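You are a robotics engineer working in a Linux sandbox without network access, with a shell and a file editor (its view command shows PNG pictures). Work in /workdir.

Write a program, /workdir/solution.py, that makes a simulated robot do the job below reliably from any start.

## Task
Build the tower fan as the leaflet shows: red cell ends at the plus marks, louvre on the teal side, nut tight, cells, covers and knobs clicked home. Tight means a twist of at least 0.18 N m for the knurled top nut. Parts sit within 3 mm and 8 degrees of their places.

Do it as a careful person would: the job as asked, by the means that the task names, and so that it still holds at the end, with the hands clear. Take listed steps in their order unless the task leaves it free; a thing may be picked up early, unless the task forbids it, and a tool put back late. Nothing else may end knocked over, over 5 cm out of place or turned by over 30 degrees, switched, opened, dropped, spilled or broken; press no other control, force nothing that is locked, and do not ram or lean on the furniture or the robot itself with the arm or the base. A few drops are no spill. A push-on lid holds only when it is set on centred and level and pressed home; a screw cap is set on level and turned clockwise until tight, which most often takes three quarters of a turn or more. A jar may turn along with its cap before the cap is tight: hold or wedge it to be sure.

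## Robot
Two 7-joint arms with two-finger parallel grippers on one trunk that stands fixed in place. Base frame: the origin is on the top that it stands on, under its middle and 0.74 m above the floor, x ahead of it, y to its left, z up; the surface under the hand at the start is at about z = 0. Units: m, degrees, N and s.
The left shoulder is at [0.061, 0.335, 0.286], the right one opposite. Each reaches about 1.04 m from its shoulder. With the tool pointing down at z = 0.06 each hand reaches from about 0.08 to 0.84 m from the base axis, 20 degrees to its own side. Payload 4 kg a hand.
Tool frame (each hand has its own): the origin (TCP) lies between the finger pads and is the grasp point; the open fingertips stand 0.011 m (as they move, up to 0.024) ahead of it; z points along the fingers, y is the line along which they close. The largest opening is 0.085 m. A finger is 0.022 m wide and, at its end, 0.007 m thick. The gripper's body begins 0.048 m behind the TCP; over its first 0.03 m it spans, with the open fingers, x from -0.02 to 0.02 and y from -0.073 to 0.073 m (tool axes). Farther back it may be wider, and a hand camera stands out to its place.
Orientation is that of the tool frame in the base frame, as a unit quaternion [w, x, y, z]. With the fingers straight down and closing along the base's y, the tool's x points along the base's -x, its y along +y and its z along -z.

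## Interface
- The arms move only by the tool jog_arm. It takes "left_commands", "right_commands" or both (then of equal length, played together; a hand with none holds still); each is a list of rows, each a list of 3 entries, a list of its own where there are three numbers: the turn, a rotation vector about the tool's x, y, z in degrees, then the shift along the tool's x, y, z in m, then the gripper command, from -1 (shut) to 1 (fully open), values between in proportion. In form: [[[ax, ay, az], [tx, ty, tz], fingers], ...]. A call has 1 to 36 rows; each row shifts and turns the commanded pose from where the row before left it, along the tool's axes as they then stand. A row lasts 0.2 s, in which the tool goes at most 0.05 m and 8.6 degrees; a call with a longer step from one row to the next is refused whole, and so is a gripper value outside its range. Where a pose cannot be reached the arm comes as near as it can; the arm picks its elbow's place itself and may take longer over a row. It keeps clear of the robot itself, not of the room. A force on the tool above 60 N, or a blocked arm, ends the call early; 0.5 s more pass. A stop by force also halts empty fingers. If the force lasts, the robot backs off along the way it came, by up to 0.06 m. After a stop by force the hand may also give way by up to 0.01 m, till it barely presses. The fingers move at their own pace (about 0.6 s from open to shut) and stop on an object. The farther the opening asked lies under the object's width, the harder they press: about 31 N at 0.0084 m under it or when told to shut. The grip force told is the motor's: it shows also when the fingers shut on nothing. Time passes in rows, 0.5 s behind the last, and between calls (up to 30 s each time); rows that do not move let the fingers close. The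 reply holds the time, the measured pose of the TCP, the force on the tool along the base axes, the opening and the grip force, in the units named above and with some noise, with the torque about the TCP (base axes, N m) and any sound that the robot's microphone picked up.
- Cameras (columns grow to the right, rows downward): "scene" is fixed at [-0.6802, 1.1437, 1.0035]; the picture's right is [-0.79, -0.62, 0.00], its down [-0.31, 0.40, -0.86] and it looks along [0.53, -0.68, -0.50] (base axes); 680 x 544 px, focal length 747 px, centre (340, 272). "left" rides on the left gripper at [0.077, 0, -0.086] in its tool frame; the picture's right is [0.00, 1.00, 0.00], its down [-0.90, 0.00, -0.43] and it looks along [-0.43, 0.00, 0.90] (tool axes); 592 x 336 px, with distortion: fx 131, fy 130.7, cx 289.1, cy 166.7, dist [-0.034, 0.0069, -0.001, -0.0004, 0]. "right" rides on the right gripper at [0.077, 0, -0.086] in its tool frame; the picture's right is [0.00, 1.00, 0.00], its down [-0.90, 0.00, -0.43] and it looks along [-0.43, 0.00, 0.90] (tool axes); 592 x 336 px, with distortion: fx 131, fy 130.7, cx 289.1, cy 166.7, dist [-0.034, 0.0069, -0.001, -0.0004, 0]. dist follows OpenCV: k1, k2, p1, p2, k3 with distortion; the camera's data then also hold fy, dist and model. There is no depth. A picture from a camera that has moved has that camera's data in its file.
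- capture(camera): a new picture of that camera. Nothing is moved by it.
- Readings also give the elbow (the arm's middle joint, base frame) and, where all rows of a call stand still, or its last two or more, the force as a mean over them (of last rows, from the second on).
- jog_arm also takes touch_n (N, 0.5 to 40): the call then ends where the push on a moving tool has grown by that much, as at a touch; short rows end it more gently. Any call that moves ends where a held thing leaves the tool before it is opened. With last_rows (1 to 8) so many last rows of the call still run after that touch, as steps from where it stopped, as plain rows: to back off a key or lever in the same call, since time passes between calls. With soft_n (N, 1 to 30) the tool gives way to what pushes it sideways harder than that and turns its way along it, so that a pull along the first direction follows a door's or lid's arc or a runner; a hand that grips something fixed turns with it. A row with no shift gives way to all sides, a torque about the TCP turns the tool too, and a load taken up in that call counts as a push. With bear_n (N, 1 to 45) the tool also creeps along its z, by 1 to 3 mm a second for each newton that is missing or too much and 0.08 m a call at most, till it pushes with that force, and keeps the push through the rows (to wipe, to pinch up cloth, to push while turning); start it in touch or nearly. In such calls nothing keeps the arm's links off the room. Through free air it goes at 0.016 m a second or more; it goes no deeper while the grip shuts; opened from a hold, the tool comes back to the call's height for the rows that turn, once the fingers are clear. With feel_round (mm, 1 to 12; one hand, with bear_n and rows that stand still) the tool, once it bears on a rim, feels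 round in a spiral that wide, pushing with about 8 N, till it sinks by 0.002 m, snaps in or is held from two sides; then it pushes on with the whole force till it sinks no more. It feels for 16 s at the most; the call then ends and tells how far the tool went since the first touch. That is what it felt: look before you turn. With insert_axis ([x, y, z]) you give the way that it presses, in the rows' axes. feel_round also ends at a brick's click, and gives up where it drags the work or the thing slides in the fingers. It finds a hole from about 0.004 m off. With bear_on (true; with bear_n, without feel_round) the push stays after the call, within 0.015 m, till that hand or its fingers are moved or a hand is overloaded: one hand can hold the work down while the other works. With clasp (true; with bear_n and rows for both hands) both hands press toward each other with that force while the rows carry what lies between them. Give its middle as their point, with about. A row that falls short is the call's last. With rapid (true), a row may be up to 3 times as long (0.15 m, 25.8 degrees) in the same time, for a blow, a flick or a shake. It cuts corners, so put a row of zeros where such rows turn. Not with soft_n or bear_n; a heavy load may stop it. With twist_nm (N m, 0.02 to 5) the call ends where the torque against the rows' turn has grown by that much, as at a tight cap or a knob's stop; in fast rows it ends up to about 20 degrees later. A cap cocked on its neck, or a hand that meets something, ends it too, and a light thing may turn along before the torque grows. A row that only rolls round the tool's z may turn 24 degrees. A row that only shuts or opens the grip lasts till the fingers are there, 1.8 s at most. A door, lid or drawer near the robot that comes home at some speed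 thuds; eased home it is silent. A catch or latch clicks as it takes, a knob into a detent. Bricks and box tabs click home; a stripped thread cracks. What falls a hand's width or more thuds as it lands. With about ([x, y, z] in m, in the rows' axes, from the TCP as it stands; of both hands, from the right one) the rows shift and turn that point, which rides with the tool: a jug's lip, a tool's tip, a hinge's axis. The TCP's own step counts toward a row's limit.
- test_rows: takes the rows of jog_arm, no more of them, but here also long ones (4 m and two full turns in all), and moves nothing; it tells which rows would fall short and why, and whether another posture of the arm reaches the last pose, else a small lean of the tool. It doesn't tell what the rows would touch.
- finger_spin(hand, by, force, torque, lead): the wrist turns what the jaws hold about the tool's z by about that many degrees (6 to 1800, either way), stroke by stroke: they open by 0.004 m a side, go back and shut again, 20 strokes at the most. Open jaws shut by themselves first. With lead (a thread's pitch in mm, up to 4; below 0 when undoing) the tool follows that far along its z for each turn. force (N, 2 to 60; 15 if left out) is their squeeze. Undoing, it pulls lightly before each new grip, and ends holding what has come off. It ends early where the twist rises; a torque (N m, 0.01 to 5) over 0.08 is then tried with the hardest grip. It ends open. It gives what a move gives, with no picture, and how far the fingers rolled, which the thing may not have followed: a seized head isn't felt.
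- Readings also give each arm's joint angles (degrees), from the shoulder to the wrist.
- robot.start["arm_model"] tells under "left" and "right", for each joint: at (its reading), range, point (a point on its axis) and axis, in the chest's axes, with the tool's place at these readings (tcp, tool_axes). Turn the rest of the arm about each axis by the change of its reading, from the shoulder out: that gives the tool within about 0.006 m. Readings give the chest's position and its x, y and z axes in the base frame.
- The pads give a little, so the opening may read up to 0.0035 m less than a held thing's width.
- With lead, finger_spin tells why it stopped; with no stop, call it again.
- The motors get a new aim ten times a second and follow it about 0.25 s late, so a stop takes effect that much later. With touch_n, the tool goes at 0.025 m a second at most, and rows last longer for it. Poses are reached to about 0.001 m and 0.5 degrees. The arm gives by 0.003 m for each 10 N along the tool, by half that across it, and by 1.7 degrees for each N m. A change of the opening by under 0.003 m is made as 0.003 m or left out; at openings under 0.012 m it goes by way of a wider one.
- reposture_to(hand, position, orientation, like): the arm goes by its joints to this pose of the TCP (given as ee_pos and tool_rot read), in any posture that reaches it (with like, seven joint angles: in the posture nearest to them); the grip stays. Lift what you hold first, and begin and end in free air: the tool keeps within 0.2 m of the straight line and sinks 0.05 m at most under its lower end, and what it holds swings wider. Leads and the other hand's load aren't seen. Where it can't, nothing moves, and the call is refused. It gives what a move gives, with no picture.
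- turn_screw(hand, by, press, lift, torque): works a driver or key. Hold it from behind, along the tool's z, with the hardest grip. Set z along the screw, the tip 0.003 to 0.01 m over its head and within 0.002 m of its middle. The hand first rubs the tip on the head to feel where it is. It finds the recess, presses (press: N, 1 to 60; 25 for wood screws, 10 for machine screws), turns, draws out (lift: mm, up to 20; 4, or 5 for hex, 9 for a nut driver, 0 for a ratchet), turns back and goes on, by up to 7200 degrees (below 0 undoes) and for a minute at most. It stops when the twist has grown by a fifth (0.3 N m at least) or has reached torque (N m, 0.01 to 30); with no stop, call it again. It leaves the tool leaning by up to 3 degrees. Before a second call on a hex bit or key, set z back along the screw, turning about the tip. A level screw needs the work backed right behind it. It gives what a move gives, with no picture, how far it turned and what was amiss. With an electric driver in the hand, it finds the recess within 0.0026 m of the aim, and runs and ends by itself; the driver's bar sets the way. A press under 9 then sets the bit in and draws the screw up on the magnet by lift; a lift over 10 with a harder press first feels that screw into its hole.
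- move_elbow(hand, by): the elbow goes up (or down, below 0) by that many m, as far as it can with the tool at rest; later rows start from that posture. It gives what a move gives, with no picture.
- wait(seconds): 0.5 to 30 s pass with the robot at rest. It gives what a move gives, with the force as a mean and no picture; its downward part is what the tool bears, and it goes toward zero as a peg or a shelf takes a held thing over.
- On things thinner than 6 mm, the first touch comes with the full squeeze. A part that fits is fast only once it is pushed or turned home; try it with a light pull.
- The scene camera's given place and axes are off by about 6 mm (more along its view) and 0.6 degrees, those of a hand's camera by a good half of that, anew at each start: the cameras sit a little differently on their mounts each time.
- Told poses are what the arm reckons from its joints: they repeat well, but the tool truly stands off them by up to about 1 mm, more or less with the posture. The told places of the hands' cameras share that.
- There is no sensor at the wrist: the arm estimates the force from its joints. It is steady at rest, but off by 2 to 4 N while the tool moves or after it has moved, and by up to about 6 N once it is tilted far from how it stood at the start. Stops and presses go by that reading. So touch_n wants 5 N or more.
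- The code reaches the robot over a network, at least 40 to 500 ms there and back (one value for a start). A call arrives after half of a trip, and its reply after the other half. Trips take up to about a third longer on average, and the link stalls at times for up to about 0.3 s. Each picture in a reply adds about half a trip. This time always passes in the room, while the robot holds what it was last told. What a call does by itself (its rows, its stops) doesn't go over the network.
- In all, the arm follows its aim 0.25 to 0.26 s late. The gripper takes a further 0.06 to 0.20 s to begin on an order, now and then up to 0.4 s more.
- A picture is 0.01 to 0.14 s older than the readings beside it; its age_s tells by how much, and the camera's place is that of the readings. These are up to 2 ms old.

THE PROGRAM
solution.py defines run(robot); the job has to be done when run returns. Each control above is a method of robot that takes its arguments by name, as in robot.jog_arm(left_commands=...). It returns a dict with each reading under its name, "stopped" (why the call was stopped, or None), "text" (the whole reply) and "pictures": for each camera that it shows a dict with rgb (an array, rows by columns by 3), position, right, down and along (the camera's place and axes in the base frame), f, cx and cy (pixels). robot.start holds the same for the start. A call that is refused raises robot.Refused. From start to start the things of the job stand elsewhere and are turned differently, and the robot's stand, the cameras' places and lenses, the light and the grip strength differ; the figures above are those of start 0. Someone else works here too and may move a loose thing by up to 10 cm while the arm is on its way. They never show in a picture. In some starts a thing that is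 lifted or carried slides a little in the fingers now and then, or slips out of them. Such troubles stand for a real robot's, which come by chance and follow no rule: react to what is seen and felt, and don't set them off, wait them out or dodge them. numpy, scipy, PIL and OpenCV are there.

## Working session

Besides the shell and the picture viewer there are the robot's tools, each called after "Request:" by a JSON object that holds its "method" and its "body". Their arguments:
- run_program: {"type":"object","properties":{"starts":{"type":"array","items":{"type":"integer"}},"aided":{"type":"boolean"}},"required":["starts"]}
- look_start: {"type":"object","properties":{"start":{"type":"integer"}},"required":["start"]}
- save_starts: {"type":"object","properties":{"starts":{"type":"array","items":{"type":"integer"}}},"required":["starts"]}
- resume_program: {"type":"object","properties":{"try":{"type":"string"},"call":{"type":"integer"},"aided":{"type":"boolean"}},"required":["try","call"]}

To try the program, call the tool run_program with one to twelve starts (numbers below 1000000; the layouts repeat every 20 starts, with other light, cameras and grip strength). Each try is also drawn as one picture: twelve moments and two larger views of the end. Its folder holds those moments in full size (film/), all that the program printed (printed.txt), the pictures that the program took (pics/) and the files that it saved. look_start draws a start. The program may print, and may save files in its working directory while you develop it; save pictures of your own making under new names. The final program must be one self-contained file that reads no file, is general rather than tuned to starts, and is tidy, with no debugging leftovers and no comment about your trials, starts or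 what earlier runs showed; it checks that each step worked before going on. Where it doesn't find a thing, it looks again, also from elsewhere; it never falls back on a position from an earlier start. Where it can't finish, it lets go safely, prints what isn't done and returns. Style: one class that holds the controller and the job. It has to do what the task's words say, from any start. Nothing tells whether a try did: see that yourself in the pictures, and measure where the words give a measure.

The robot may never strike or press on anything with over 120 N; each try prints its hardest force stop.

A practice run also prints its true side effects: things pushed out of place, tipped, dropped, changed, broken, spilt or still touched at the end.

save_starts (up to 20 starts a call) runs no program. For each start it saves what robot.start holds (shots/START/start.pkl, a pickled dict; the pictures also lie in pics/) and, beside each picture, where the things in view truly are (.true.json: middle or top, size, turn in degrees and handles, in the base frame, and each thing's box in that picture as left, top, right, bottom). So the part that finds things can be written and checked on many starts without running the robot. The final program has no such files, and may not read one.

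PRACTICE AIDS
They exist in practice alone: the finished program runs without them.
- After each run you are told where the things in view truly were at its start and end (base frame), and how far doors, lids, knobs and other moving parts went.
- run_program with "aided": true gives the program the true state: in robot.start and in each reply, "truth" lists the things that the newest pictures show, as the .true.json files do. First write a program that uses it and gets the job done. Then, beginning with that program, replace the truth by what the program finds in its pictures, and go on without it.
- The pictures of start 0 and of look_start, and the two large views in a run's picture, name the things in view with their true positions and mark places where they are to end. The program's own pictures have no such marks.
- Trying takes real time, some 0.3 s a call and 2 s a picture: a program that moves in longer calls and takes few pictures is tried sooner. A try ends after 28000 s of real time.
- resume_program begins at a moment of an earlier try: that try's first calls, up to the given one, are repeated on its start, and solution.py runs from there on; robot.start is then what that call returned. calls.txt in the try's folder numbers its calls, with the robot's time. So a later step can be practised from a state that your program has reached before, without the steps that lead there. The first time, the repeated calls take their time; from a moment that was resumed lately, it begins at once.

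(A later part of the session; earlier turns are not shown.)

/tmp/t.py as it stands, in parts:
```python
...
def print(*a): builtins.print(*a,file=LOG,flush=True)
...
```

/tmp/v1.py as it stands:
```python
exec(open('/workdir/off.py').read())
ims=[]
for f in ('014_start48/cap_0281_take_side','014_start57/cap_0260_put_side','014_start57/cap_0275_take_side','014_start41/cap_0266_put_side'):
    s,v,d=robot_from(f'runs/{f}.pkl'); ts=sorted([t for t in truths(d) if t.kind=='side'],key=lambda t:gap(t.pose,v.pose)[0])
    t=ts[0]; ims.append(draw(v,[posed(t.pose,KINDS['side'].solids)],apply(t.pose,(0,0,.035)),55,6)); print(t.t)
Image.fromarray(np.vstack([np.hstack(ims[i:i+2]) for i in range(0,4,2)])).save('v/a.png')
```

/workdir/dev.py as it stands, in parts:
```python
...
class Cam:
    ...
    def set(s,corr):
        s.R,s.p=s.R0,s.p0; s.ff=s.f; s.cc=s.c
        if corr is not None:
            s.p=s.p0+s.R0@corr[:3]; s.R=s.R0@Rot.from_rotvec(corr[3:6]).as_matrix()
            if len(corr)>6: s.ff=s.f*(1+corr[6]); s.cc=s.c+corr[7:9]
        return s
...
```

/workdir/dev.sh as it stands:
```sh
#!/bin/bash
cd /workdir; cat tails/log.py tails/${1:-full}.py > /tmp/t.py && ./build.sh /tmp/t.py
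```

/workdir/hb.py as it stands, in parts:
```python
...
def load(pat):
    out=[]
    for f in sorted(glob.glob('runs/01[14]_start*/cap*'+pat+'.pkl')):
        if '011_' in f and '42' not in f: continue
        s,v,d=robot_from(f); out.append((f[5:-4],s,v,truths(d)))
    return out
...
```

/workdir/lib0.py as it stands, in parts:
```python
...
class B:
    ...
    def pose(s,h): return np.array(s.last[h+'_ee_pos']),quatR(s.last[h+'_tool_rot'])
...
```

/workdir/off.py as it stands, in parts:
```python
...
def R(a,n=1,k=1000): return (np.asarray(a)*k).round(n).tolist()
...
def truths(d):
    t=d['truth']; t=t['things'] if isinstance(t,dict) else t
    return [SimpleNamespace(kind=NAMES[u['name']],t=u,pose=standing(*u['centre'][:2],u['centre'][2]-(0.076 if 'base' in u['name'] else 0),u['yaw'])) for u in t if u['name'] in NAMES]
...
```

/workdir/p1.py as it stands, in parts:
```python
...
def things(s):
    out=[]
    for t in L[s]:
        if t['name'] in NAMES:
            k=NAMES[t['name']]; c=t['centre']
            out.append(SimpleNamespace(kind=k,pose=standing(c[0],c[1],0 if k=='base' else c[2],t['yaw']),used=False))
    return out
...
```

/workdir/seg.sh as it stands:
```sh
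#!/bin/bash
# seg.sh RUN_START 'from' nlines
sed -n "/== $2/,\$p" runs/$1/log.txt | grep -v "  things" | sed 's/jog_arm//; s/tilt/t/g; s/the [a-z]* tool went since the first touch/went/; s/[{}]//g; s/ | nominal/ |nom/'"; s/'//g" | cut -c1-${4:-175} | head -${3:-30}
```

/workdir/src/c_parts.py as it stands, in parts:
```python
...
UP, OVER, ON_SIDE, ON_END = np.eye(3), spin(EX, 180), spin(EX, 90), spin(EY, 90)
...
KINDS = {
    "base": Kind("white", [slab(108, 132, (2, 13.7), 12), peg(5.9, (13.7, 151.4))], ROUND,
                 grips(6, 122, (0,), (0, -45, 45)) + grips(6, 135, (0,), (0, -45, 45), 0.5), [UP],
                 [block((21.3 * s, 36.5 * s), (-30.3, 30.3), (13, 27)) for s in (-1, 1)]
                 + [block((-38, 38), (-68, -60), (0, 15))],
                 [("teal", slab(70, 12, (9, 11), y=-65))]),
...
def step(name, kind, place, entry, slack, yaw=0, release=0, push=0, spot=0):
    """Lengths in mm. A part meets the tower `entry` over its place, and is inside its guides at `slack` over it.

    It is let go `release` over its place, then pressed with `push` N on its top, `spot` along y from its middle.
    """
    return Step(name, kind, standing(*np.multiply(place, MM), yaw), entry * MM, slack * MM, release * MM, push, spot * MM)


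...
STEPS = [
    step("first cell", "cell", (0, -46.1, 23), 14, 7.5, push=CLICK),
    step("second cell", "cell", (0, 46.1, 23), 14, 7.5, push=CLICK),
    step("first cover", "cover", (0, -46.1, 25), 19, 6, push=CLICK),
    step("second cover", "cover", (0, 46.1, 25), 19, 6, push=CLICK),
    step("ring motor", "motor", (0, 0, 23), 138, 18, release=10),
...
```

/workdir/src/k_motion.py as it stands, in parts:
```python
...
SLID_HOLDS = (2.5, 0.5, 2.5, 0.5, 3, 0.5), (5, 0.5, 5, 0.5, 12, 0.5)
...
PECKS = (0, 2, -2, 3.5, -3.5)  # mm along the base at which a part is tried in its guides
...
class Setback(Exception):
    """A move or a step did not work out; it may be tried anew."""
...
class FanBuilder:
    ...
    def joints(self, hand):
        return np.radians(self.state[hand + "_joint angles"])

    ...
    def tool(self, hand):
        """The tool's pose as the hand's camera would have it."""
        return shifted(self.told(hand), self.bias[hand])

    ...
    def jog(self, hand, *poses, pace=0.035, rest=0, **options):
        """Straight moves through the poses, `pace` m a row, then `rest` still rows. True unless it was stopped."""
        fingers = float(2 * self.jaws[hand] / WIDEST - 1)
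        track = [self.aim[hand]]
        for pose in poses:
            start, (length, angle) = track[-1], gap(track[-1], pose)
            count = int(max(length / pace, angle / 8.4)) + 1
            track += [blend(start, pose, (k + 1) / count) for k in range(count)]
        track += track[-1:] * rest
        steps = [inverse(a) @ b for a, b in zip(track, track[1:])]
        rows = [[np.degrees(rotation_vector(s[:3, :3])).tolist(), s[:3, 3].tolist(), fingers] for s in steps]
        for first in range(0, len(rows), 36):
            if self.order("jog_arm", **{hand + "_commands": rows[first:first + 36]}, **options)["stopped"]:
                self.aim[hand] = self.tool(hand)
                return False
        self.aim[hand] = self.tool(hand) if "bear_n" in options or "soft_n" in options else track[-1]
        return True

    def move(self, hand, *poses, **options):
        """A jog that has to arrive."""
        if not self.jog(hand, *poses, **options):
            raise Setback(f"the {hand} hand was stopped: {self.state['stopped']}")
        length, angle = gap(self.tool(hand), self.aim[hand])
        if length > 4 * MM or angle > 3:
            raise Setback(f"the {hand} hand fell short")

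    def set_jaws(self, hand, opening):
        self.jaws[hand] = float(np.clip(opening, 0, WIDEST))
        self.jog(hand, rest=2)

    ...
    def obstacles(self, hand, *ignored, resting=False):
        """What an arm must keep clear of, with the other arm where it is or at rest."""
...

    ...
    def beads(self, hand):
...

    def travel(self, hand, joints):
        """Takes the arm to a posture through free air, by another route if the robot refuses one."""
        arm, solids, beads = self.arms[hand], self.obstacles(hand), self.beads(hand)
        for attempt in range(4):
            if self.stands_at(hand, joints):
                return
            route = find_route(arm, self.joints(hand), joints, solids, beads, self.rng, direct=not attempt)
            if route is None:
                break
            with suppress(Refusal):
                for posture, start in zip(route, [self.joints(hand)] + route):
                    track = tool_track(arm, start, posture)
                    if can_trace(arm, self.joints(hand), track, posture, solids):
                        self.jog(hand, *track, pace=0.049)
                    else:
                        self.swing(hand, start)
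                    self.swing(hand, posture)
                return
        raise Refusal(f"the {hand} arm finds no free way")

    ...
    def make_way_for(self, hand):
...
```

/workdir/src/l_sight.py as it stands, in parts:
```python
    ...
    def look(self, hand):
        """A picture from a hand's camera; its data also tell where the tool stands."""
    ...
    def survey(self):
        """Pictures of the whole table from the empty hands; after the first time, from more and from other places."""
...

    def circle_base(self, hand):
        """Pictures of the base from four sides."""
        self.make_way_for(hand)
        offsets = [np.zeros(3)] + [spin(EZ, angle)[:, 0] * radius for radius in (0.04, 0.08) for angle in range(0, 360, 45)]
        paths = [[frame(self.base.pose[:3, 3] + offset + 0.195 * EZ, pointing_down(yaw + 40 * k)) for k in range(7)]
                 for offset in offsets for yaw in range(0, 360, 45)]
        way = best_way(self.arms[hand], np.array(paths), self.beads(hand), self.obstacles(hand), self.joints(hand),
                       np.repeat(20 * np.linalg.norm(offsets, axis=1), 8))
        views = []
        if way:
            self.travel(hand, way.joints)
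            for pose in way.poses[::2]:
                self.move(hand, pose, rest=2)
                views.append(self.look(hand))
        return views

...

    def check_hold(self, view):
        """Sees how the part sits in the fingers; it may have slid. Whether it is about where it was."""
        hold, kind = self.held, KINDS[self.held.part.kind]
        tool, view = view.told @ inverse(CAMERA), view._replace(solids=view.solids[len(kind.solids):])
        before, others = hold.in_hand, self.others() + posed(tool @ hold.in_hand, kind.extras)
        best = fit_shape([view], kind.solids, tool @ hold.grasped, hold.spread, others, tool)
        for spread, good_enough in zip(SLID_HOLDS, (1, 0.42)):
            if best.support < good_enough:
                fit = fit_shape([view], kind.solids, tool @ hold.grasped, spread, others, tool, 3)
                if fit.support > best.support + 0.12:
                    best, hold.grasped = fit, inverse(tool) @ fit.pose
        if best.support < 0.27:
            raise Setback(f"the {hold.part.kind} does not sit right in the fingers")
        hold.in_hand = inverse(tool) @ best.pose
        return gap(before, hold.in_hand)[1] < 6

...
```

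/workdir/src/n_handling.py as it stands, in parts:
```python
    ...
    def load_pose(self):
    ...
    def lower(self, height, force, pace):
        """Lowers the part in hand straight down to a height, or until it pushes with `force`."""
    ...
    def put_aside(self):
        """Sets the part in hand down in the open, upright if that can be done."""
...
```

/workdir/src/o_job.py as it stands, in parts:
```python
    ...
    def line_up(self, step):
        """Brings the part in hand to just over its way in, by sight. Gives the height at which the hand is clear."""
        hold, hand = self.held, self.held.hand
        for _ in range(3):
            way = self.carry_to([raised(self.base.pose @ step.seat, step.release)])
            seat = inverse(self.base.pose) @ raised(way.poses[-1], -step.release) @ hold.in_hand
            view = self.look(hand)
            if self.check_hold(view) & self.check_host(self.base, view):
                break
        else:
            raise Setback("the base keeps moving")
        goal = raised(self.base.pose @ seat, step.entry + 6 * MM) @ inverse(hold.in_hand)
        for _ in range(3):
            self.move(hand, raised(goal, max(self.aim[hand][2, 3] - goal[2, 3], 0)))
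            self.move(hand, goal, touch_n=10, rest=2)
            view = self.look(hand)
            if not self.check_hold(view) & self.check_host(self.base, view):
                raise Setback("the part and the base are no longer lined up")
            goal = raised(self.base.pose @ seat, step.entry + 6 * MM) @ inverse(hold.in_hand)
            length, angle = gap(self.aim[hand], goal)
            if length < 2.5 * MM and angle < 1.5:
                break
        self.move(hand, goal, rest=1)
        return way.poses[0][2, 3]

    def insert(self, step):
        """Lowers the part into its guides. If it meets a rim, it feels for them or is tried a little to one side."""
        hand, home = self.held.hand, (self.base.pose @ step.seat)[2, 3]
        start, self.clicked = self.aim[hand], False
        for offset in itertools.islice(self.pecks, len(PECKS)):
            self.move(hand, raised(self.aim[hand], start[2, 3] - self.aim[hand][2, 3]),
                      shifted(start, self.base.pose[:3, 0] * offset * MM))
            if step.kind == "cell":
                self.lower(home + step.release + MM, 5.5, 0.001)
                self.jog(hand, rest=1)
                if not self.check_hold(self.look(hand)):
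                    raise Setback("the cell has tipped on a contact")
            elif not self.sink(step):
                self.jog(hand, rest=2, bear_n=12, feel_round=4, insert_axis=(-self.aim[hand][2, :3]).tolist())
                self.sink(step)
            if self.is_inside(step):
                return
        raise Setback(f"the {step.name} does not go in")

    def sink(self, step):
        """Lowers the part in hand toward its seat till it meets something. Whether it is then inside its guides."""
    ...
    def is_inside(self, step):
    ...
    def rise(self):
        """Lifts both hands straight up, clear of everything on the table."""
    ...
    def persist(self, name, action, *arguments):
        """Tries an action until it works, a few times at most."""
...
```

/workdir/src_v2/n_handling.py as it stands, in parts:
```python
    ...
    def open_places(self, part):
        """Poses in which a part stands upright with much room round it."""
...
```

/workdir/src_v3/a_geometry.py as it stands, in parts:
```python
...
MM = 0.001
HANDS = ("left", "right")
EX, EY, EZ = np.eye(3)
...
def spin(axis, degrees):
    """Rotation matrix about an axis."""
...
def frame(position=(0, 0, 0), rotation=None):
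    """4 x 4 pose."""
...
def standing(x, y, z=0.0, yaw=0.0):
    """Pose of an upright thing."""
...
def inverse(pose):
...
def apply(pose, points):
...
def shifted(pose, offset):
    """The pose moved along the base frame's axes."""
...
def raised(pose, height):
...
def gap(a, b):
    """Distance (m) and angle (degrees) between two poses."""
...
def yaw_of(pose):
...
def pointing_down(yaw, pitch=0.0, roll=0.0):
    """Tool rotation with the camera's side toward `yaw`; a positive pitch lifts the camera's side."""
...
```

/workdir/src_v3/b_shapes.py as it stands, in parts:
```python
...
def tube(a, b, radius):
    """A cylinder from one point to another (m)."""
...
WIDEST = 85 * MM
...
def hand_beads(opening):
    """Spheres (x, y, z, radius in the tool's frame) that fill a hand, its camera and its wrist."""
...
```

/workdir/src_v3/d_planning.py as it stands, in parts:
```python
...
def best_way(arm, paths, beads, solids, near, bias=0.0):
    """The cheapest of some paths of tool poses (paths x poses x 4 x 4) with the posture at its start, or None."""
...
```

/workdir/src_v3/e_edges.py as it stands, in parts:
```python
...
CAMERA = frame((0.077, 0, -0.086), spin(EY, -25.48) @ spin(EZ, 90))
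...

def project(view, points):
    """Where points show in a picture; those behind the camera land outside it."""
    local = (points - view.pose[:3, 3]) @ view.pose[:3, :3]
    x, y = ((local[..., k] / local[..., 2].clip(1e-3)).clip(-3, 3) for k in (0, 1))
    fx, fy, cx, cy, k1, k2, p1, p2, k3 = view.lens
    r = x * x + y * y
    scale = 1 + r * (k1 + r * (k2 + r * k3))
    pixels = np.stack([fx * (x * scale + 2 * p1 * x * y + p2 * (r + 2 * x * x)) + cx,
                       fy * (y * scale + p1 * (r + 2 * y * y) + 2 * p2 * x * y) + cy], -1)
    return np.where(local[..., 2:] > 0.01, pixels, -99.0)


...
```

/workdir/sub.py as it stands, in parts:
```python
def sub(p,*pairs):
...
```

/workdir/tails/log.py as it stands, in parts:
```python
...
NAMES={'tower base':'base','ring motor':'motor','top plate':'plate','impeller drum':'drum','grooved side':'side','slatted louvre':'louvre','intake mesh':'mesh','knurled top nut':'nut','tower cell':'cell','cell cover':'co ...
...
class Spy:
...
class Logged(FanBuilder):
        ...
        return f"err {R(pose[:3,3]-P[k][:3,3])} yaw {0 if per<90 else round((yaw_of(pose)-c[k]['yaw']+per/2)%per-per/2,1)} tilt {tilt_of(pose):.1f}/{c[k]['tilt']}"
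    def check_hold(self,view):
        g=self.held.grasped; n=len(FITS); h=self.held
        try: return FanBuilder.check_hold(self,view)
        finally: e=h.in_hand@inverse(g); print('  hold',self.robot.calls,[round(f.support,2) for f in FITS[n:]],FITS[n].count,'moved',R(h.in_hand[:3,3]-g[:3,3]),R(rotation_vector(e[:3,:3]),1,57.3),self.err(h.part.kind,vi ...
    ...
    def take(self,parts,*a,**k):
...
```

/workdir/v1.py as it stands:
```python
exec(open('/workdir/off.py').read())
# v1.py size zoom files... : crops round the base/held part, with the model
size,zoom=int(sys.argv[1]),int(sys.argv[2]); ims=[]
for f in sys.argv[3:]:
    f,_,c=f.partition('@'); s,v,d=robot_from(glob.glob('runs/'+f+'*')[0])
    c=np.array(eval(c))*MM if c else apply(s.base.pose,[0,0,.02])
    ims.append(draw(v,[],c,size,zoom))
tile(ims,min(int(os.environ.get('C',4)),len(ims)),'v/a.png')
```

```bash
cd /workdir && sed -n 472,478p runs/016_start61/calls.txt | cut -c1-330; sed -n 334,340p runs/016_start66/calls.txt | cut -c1-330; C=3 python v1.py 60 4 016_start60/cap_0334 016_start60/cap_0346@190,-67,60 016_start60/cap_0361@200,-67,80
```

```text
472 1201.3 s jog_arm
473 1217.8 s jog_arm
474 1218.6 s jog_arm
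475 1220.8 s jog_arm
476 1222.0 s jog_arm
477 1223.1 s jog_arm
478 1225.6 s jog_arm
334 652.9 s jog_arm
335 653.6 s jog_arm
336 655.3 s jog_arm
337 656.5 s jog_arm
338 659.4 s jog_arm
339 660.4 s jog_arm
340 664.8 s reposture_to
```

View /workdir/v/a.png

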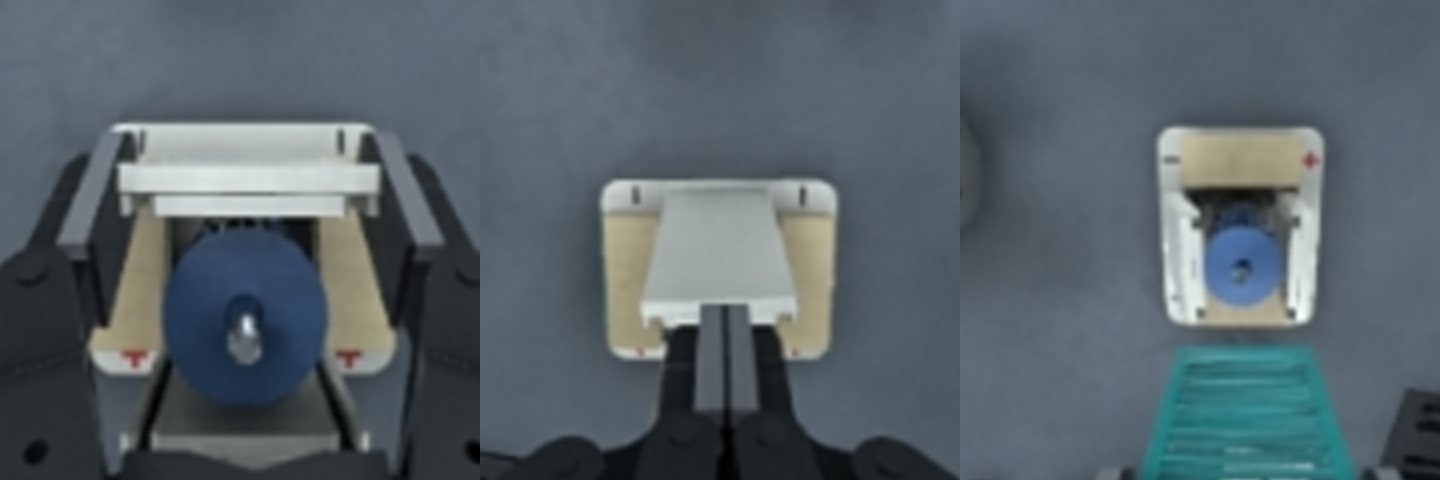

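```bash
cd /workdir && cat > tr.py <<'EOF'
exec(open('/workdir/off.py').read())
# tr.py RUN_start kind from to : true poses in the base's frame
run,kinds,a,b=sys.argv[1],sys.argv[2].split(','),int(sys.argv[3]),int(sys.argv[4]); B=None
for f in sorted(glob.glob(f'runs/{run}/cap*')):
    n=int(os.path.basename(f)[4:8]); 
    if not a<=n<=b: continue
    d=pickle.load(open(f,'rb')); T=truths(d); B=([t.pose for t in T if t.kind=='base']+[B])[0]
    if B is not None: print(os.path.basename(f)[4:-4],[(t.kind,R(apply(inverse(B),t.pose[:3,3]),0),round((t.t['yaw']-yaw_of(B)+180)%360-180),t.t['tilt']) for t in T if t.kind in kinds and gap(t.pose,B)[0]<float(os.environ.get('D',.2))])
EOF
python tr.py 016_start60 side,louvre 330 400; ./seg.sh 016_start60 "louvre" 22 200 | tail -14
```

```text
0331_put_side [('side', [29.0, 1.0, 73.0], 0, 0)]
0334_put_side [('side', [-30.0, 1.0, 90.0], -180, 2), ('side', [29.0, 1.0, 73.0], 0, 0)]
0346_press_side [('side', [-34.0, -1.0, 73.0], -178, 11), ('side', [29.0, 1.0, 73.0], 0, 0)]
0353_take_louvre [('side', [-34.0, -1.0, 73.0], -178, 11), ('side', [29.0, 1.0, 73.0], 0, 0)]
0361_put_louvre [('side', [-34.0, -1.0, 73.0], -178, 11), ('side', [29.0, 1.0, 73.0], 0, 0)]
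0364_put_louvre [('side', [-34.0, -1.0, 73.0], -178, 11), ('side', [29.0, 1.0, 73.0], 0, 0), ('louvre', [1.0, -22.0, 196.0], 1, 0)]
0378_press_louvre [('side', [-37.0, 0.0, 73.0], -170, 13), ('side', [29.0, 1.0, 73.0], 0, 0), ('louvre', [-2.0, -43.0, 83.0], -2, 17)]
0388_survey [('side', [-37.0, 0.0, 73.0], -170, 13), ('side', [29.0, 1.0, 73.0], 0, 0), ('louvre', [-2.0, -43.0, 83.0], -2, 17)]
0391_survey [('side', [-37.0, 0.0, 73.0], -170, 13), ('side', [29.0, 1.0, 73.0], 0, 0), ('louvre', [-2.0, -43.0, 83.0], -2, 17)]
0394_survey [('side', [-37.0, 0.0, 73.0], -170, 13), ('side', [29.0, 1.0, 73.0], 0, 0), ('louvre', [-2.0, -43.0, 83.0], -2, 17)]
0397_survey [('side', [-37.0, 0.0, 73.0], -170, 13), ('side', [29.0, 1.0, 73.0], 0, 0), ('louvre', [-2.0, -43.0, 83.0], -2, 17)]
0400_survey [('side', [-37.0, 0.0, 73.0], -170, 13), ('side', [29.0, 1.0, 73.0], 0, 0), ('louvre', [-2.0, -43.0, 83.0], -2, 17)]
  home 72.2
  # 366   [218.1, -91.8, 255.7] z 195.7 F [-0.2, -1.1, 0.0] Tz 0.0 w 0.0548 | 
  # 367  touch_n: 8 [218.3, -91.3, 249.2] z 189.2 F [-1.0, -0.4, 1.6] Tz 0.18 w 0.0548 |  TOUCH
  # 368  bear_n: 12, feel_round: 4 [219.5, -88.0, 248.1] z 188.1 F [0.6, -0.2, 7.9] Tz -0.09 w 0.0548 |  went: [0.0012, 0.0037, -0.0008]
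  # 369  touch_n: 8 [219.8, -87.6, 248.3] z 188.3 F [-0.2, -1.0, 2.8] Tz -0.08 w 0.0548 |  TOUCH
  # 370   [218.1, -93.0, 255.2] z 195.2 F [-0.4, -1.2, -0.3] Tz -0.21 w 0.0548 | 
  # 371  touch_n: 8 [218.0, -93.3, 157.9] z 97.9 F [0.1, -1.2, 0.6] Tz 0.14 w 0.0548 | 
  tower 378 0.64 408 moved [-0.3, 0.1, 0.2] err [0.2, -1.3, -0.1] yaw 0.0 t 0.0/0
  # 380  touch_n: 14 [211.2, -93.6, 153.5] z None F [0.6, -1.4, 2.2] Tz 0.1 w 0.0 |  TOUCH
  pressed louvre 14 excess -3.8 clicked False
louvre: the louvre is not in its place
  RECOVER 382
louvre: the louvre is not to be seen
  RECOVER 430
```

```bash
cd /workdir && cat > /tmp/e.py <<'EOF'
from sub import sub
sub('src/l_sight.py',
('''    def check_hold(self, view):
        """Sees how the part sits in the fingers; it may have slid. Whether it is about where it was."""''',
'''    def close_views(self, place, size):
        """Slanting pictures from all round a place, where there may be a thing of some size."""
        views, unknown = [], tube(place * (1, 1, 0), place + EZ * size / 2, size / 2)
        for azimuth in np.arange(0, 360, 72) + self.rng.uniform(0, 72):
            options = list(itertools.product((0.15, 0.19, 0.24, 0.3), (45, 60, 75), (0, 20, -20)))
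            paths = [[looking_at(place, reach, azimuth + aside, elevation)] for reach, elevation, aside in options]
            costs = [15 * reach + elevation / 30 + abs(aside) / 40 for reach, elevation, aside in options]
            ways = {hand: best_way(self.arms[hand], paths, hand_beads(WIDEST),
                                   self.obstacles(hand, resting=True) + [unknown], self.joints(hand), costs)
                    for hand in HANDS}
            for hand in sorted(filter(ways.get, HANDS), key=lambda side: ways[side].cost)[:1]:
                with suppress(Refusal):
                    self.make_way_for(hand)
                    self.set_jaws(hand, WIDEST)
                    self.travel(hand, ways[hand].joints, [unknown])
                    self.jog(hand, rest=1)
                    views.append(self.look(hand))
        return views

    def check_hold(self, view, needed=0.27):
        """Sees how the part sits in the fingers; it may have slid. Whether it is about where it was."""'''),
("zip(SLID_HOLDS, (1, 0.42))","zip(SLID_HOLDS, (1, 0.6))"),
("if best.support < 0.27:","if best.support < needed:"))
sub('src/e_edges.py',
('''def project(view, points):''','''def looking_at(place, reach, azimuth, elevation):
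    """The tool's pose for its camera to look at a place from some distance and direction."""
    camera = pointing_down(azimuth, elevation - 90) @ spin(EZ, 90)
    return frame(place - reach * camera[:, 2], camera) @ inverse(CAMERA)


def project(view, points):'''))
sub('src/k_motion.py',
("def travel(self, hand, joints):","def travel(self, hand, joints, more_obstacles=()):"),
("self.obstacles(hand), self.beads(hand)\n        for attempt in range(4)","self.obstacles(hand) + list(more_obstacles), self.beads(hand)\n        for attempt in range(4)"))
sub('src/n_handling.py',
("""        self.aim[hand] = self.tool(hand)
        self.move(hand, raised(self.aim[hand], 0.025), pace=0.01)
""","""        self.jog(hand, raised(self.aim[hand], 0.025), pace=0.01)
        self.aim[hand] = self.tool(hand)
"""))
sub('src/o_job.py',
("""            self.move(hand, goal, touch_n=10, rest=2)
            view = self.look(hand)
""","""            if not self.jog(hand, goal, touch_n=10, rest=2):
                early = self.load_pose()[2, 3] - (self.base.pose @ seat)[2, 3] - step.entry
                hold.grasped = inverse(self.tool(hand)) @ raised(self.load_pose(), -early)
                self.move(hand, raised(self.aim[hand], 8 * MM), rest=2)
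            view = self.look(hand)
"""),
("""                self.lower(home + step.release + MM, 5.5, 0.001)
                self.jog(hand, rest=1)
                if not self.check_hold(self.look(hand)):
                    raise Setback("the cell has tipped on a contact")
""","""                self.lower(home + step.release + MM, 5.5, 0.001)
"""),
("""                self.sink(step)
            if self.is_inside(step):
""","""                self.sink(step)
            if not self.check_hold(self.look(hand), 0):
                raise Setback(f"the {step.name} has tipped in the fingers")
            if self.is_inside(step):
"""))
sub('tails/log.py',("def check_hold(self,view):","def check_hold(self,view,*a):"),("FanBuilder.check_hold(self,view)","FanBuilder.check_hold(self,view,*a)"),
("    def circle_base(","    def close_views(self,*a):\n        self.tag=self.tag if 'drop' in self.tag else 'close'; return FanBuilder.close_views(self,*a)\n    def circle_base("))
EOF
python /tmp/e.py && cat > tails/drops.py <<'EOF'
def run(robot):
    s=Logged(Spy(robot)); rng=np.random.default_rng(int(robot.start['pictures']['scene']['rgb'].astype(int).sum()))
    try:
        stage=rng.choice([0,2,4,6,8,9,10,11,12,13,14]); print('STAGE',stage)
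        s.rise(); s.persist('looking round',s.get_bearings); s.persist('making room',s.make_room)
        for st in STEPS[:stage]:
            s.pecks=itertools.cycle(PECKS); s.persist(st.name,s.build_in,st)
        done=set()
        for n,st in enumerate(STEPS[stage:]):
            try:
                parts=[t for t in s.things if t.kind==st.kind and not t.step and t not in done]
                if not parts: continue
                P=s.open_places(parts[0],KINDS[st.kind].rests[0] if st.kind in('louvre','mesh') else UP)
                if not s.take(parts,[raised(s.base.pose@st.seat,st.release)]) and not s.take(parts,P,spare=True): print('cannot take',st.name); continue
                h=s.held.hand; part=s.held.part; ontower=len(done)<2
                c=s.base.pose[:3,3]+np.r_[rng.normal(0,.03,2),0] if ontower else P[rng.integers(len(P))][:3,3]*(1,1,0)
                z=(0.21 if ontower else 0.12)+(0.1 if st.kind in('side','louvre','mesh') else 0)
                pitch=rng.choice([-40,-20,0,20,40] if ontower else [-60,-45,60,75])
                paths=[[frame(c+z*EZ,pointing_down(y,pitch,0))] for y in range(0,360,20)]
                way=best_way(s.arms[h],paths,s.beads(h),s.obstacles(h),s.joints(h))
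                if way: s.travel(h,way.joints)
                s.held=None; s.things.remove(part); s.jaws[h]=WIDEST
                s.jog(h,shifted(s.aim[h],np.r_[rng.normal(0,.04,2),0.03]),pace=0.012,rest=8); s.rise()
                s.tag='find'; known=[t.pose for t in s.things if t.kind==st.kind]; T=[]
                for hand in (h,HANDS[1-HANDS.index(h)]):
                    s.look(hand); T+=[t for t in s.truth if NAMES.get(t['name'])==st.kind and all(np.linalg.norm(p[:3,3]-t['centre'])>0.012 for p in known)]
                print('DROP',st.name,s.robot.calls,'tower' if ontower else 'table',pitch,R(c,0),T and (R(T[0]['centre'],0),T[0]['yaw'],T[0]['tilt']))
                done.add(part)
                if not T: continue
                size=2*np.linalg.norm(KINDS[st.kind].solids[0].half); place=np.array(T[0]['centre'])+np.r_[rng.normal(0,.005,2),0]
                s.tag='drop%d_%s'%(stage+n,st.kind); s.close_views(place,size); s.rise()
                part.pose=standing(*T[0]['centre'],T[0]['yaw'])@frame(rotation=spin(EY if st.kind=='side' else EX,T[0]['tilt'])); s.things.append(part)
            except Setback as e:
                print('setback',e); s.rise()
                if s.held: s.put_aside()
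        s.survey(); print('END',s.robot.calls)
    except Exception: print(traceback.format_exc())
EOF
./dev.sh drops; export OMP_NUM_THREADS=1; python - <<'EOF'
exec(open('/workdir/off.py').read())
T=looking_at(np.array([.3,0,0.]),.15,30,45); print(R(T[:3,3]),R((T@CAMERA)[:3,3]),np.degrees(np.arcsin(T[2,0])),T[:3,2],(T@CAMERA)[:3,2])
EOF
```

```text
[304.1, 2.4, 50.7] [391.9, 53.0, 106.1] -19.520000000000007 [-0.28937016 -0.16706794 -0.94252491] [-0.61237244 -0.35355339 -0.70710678]
```

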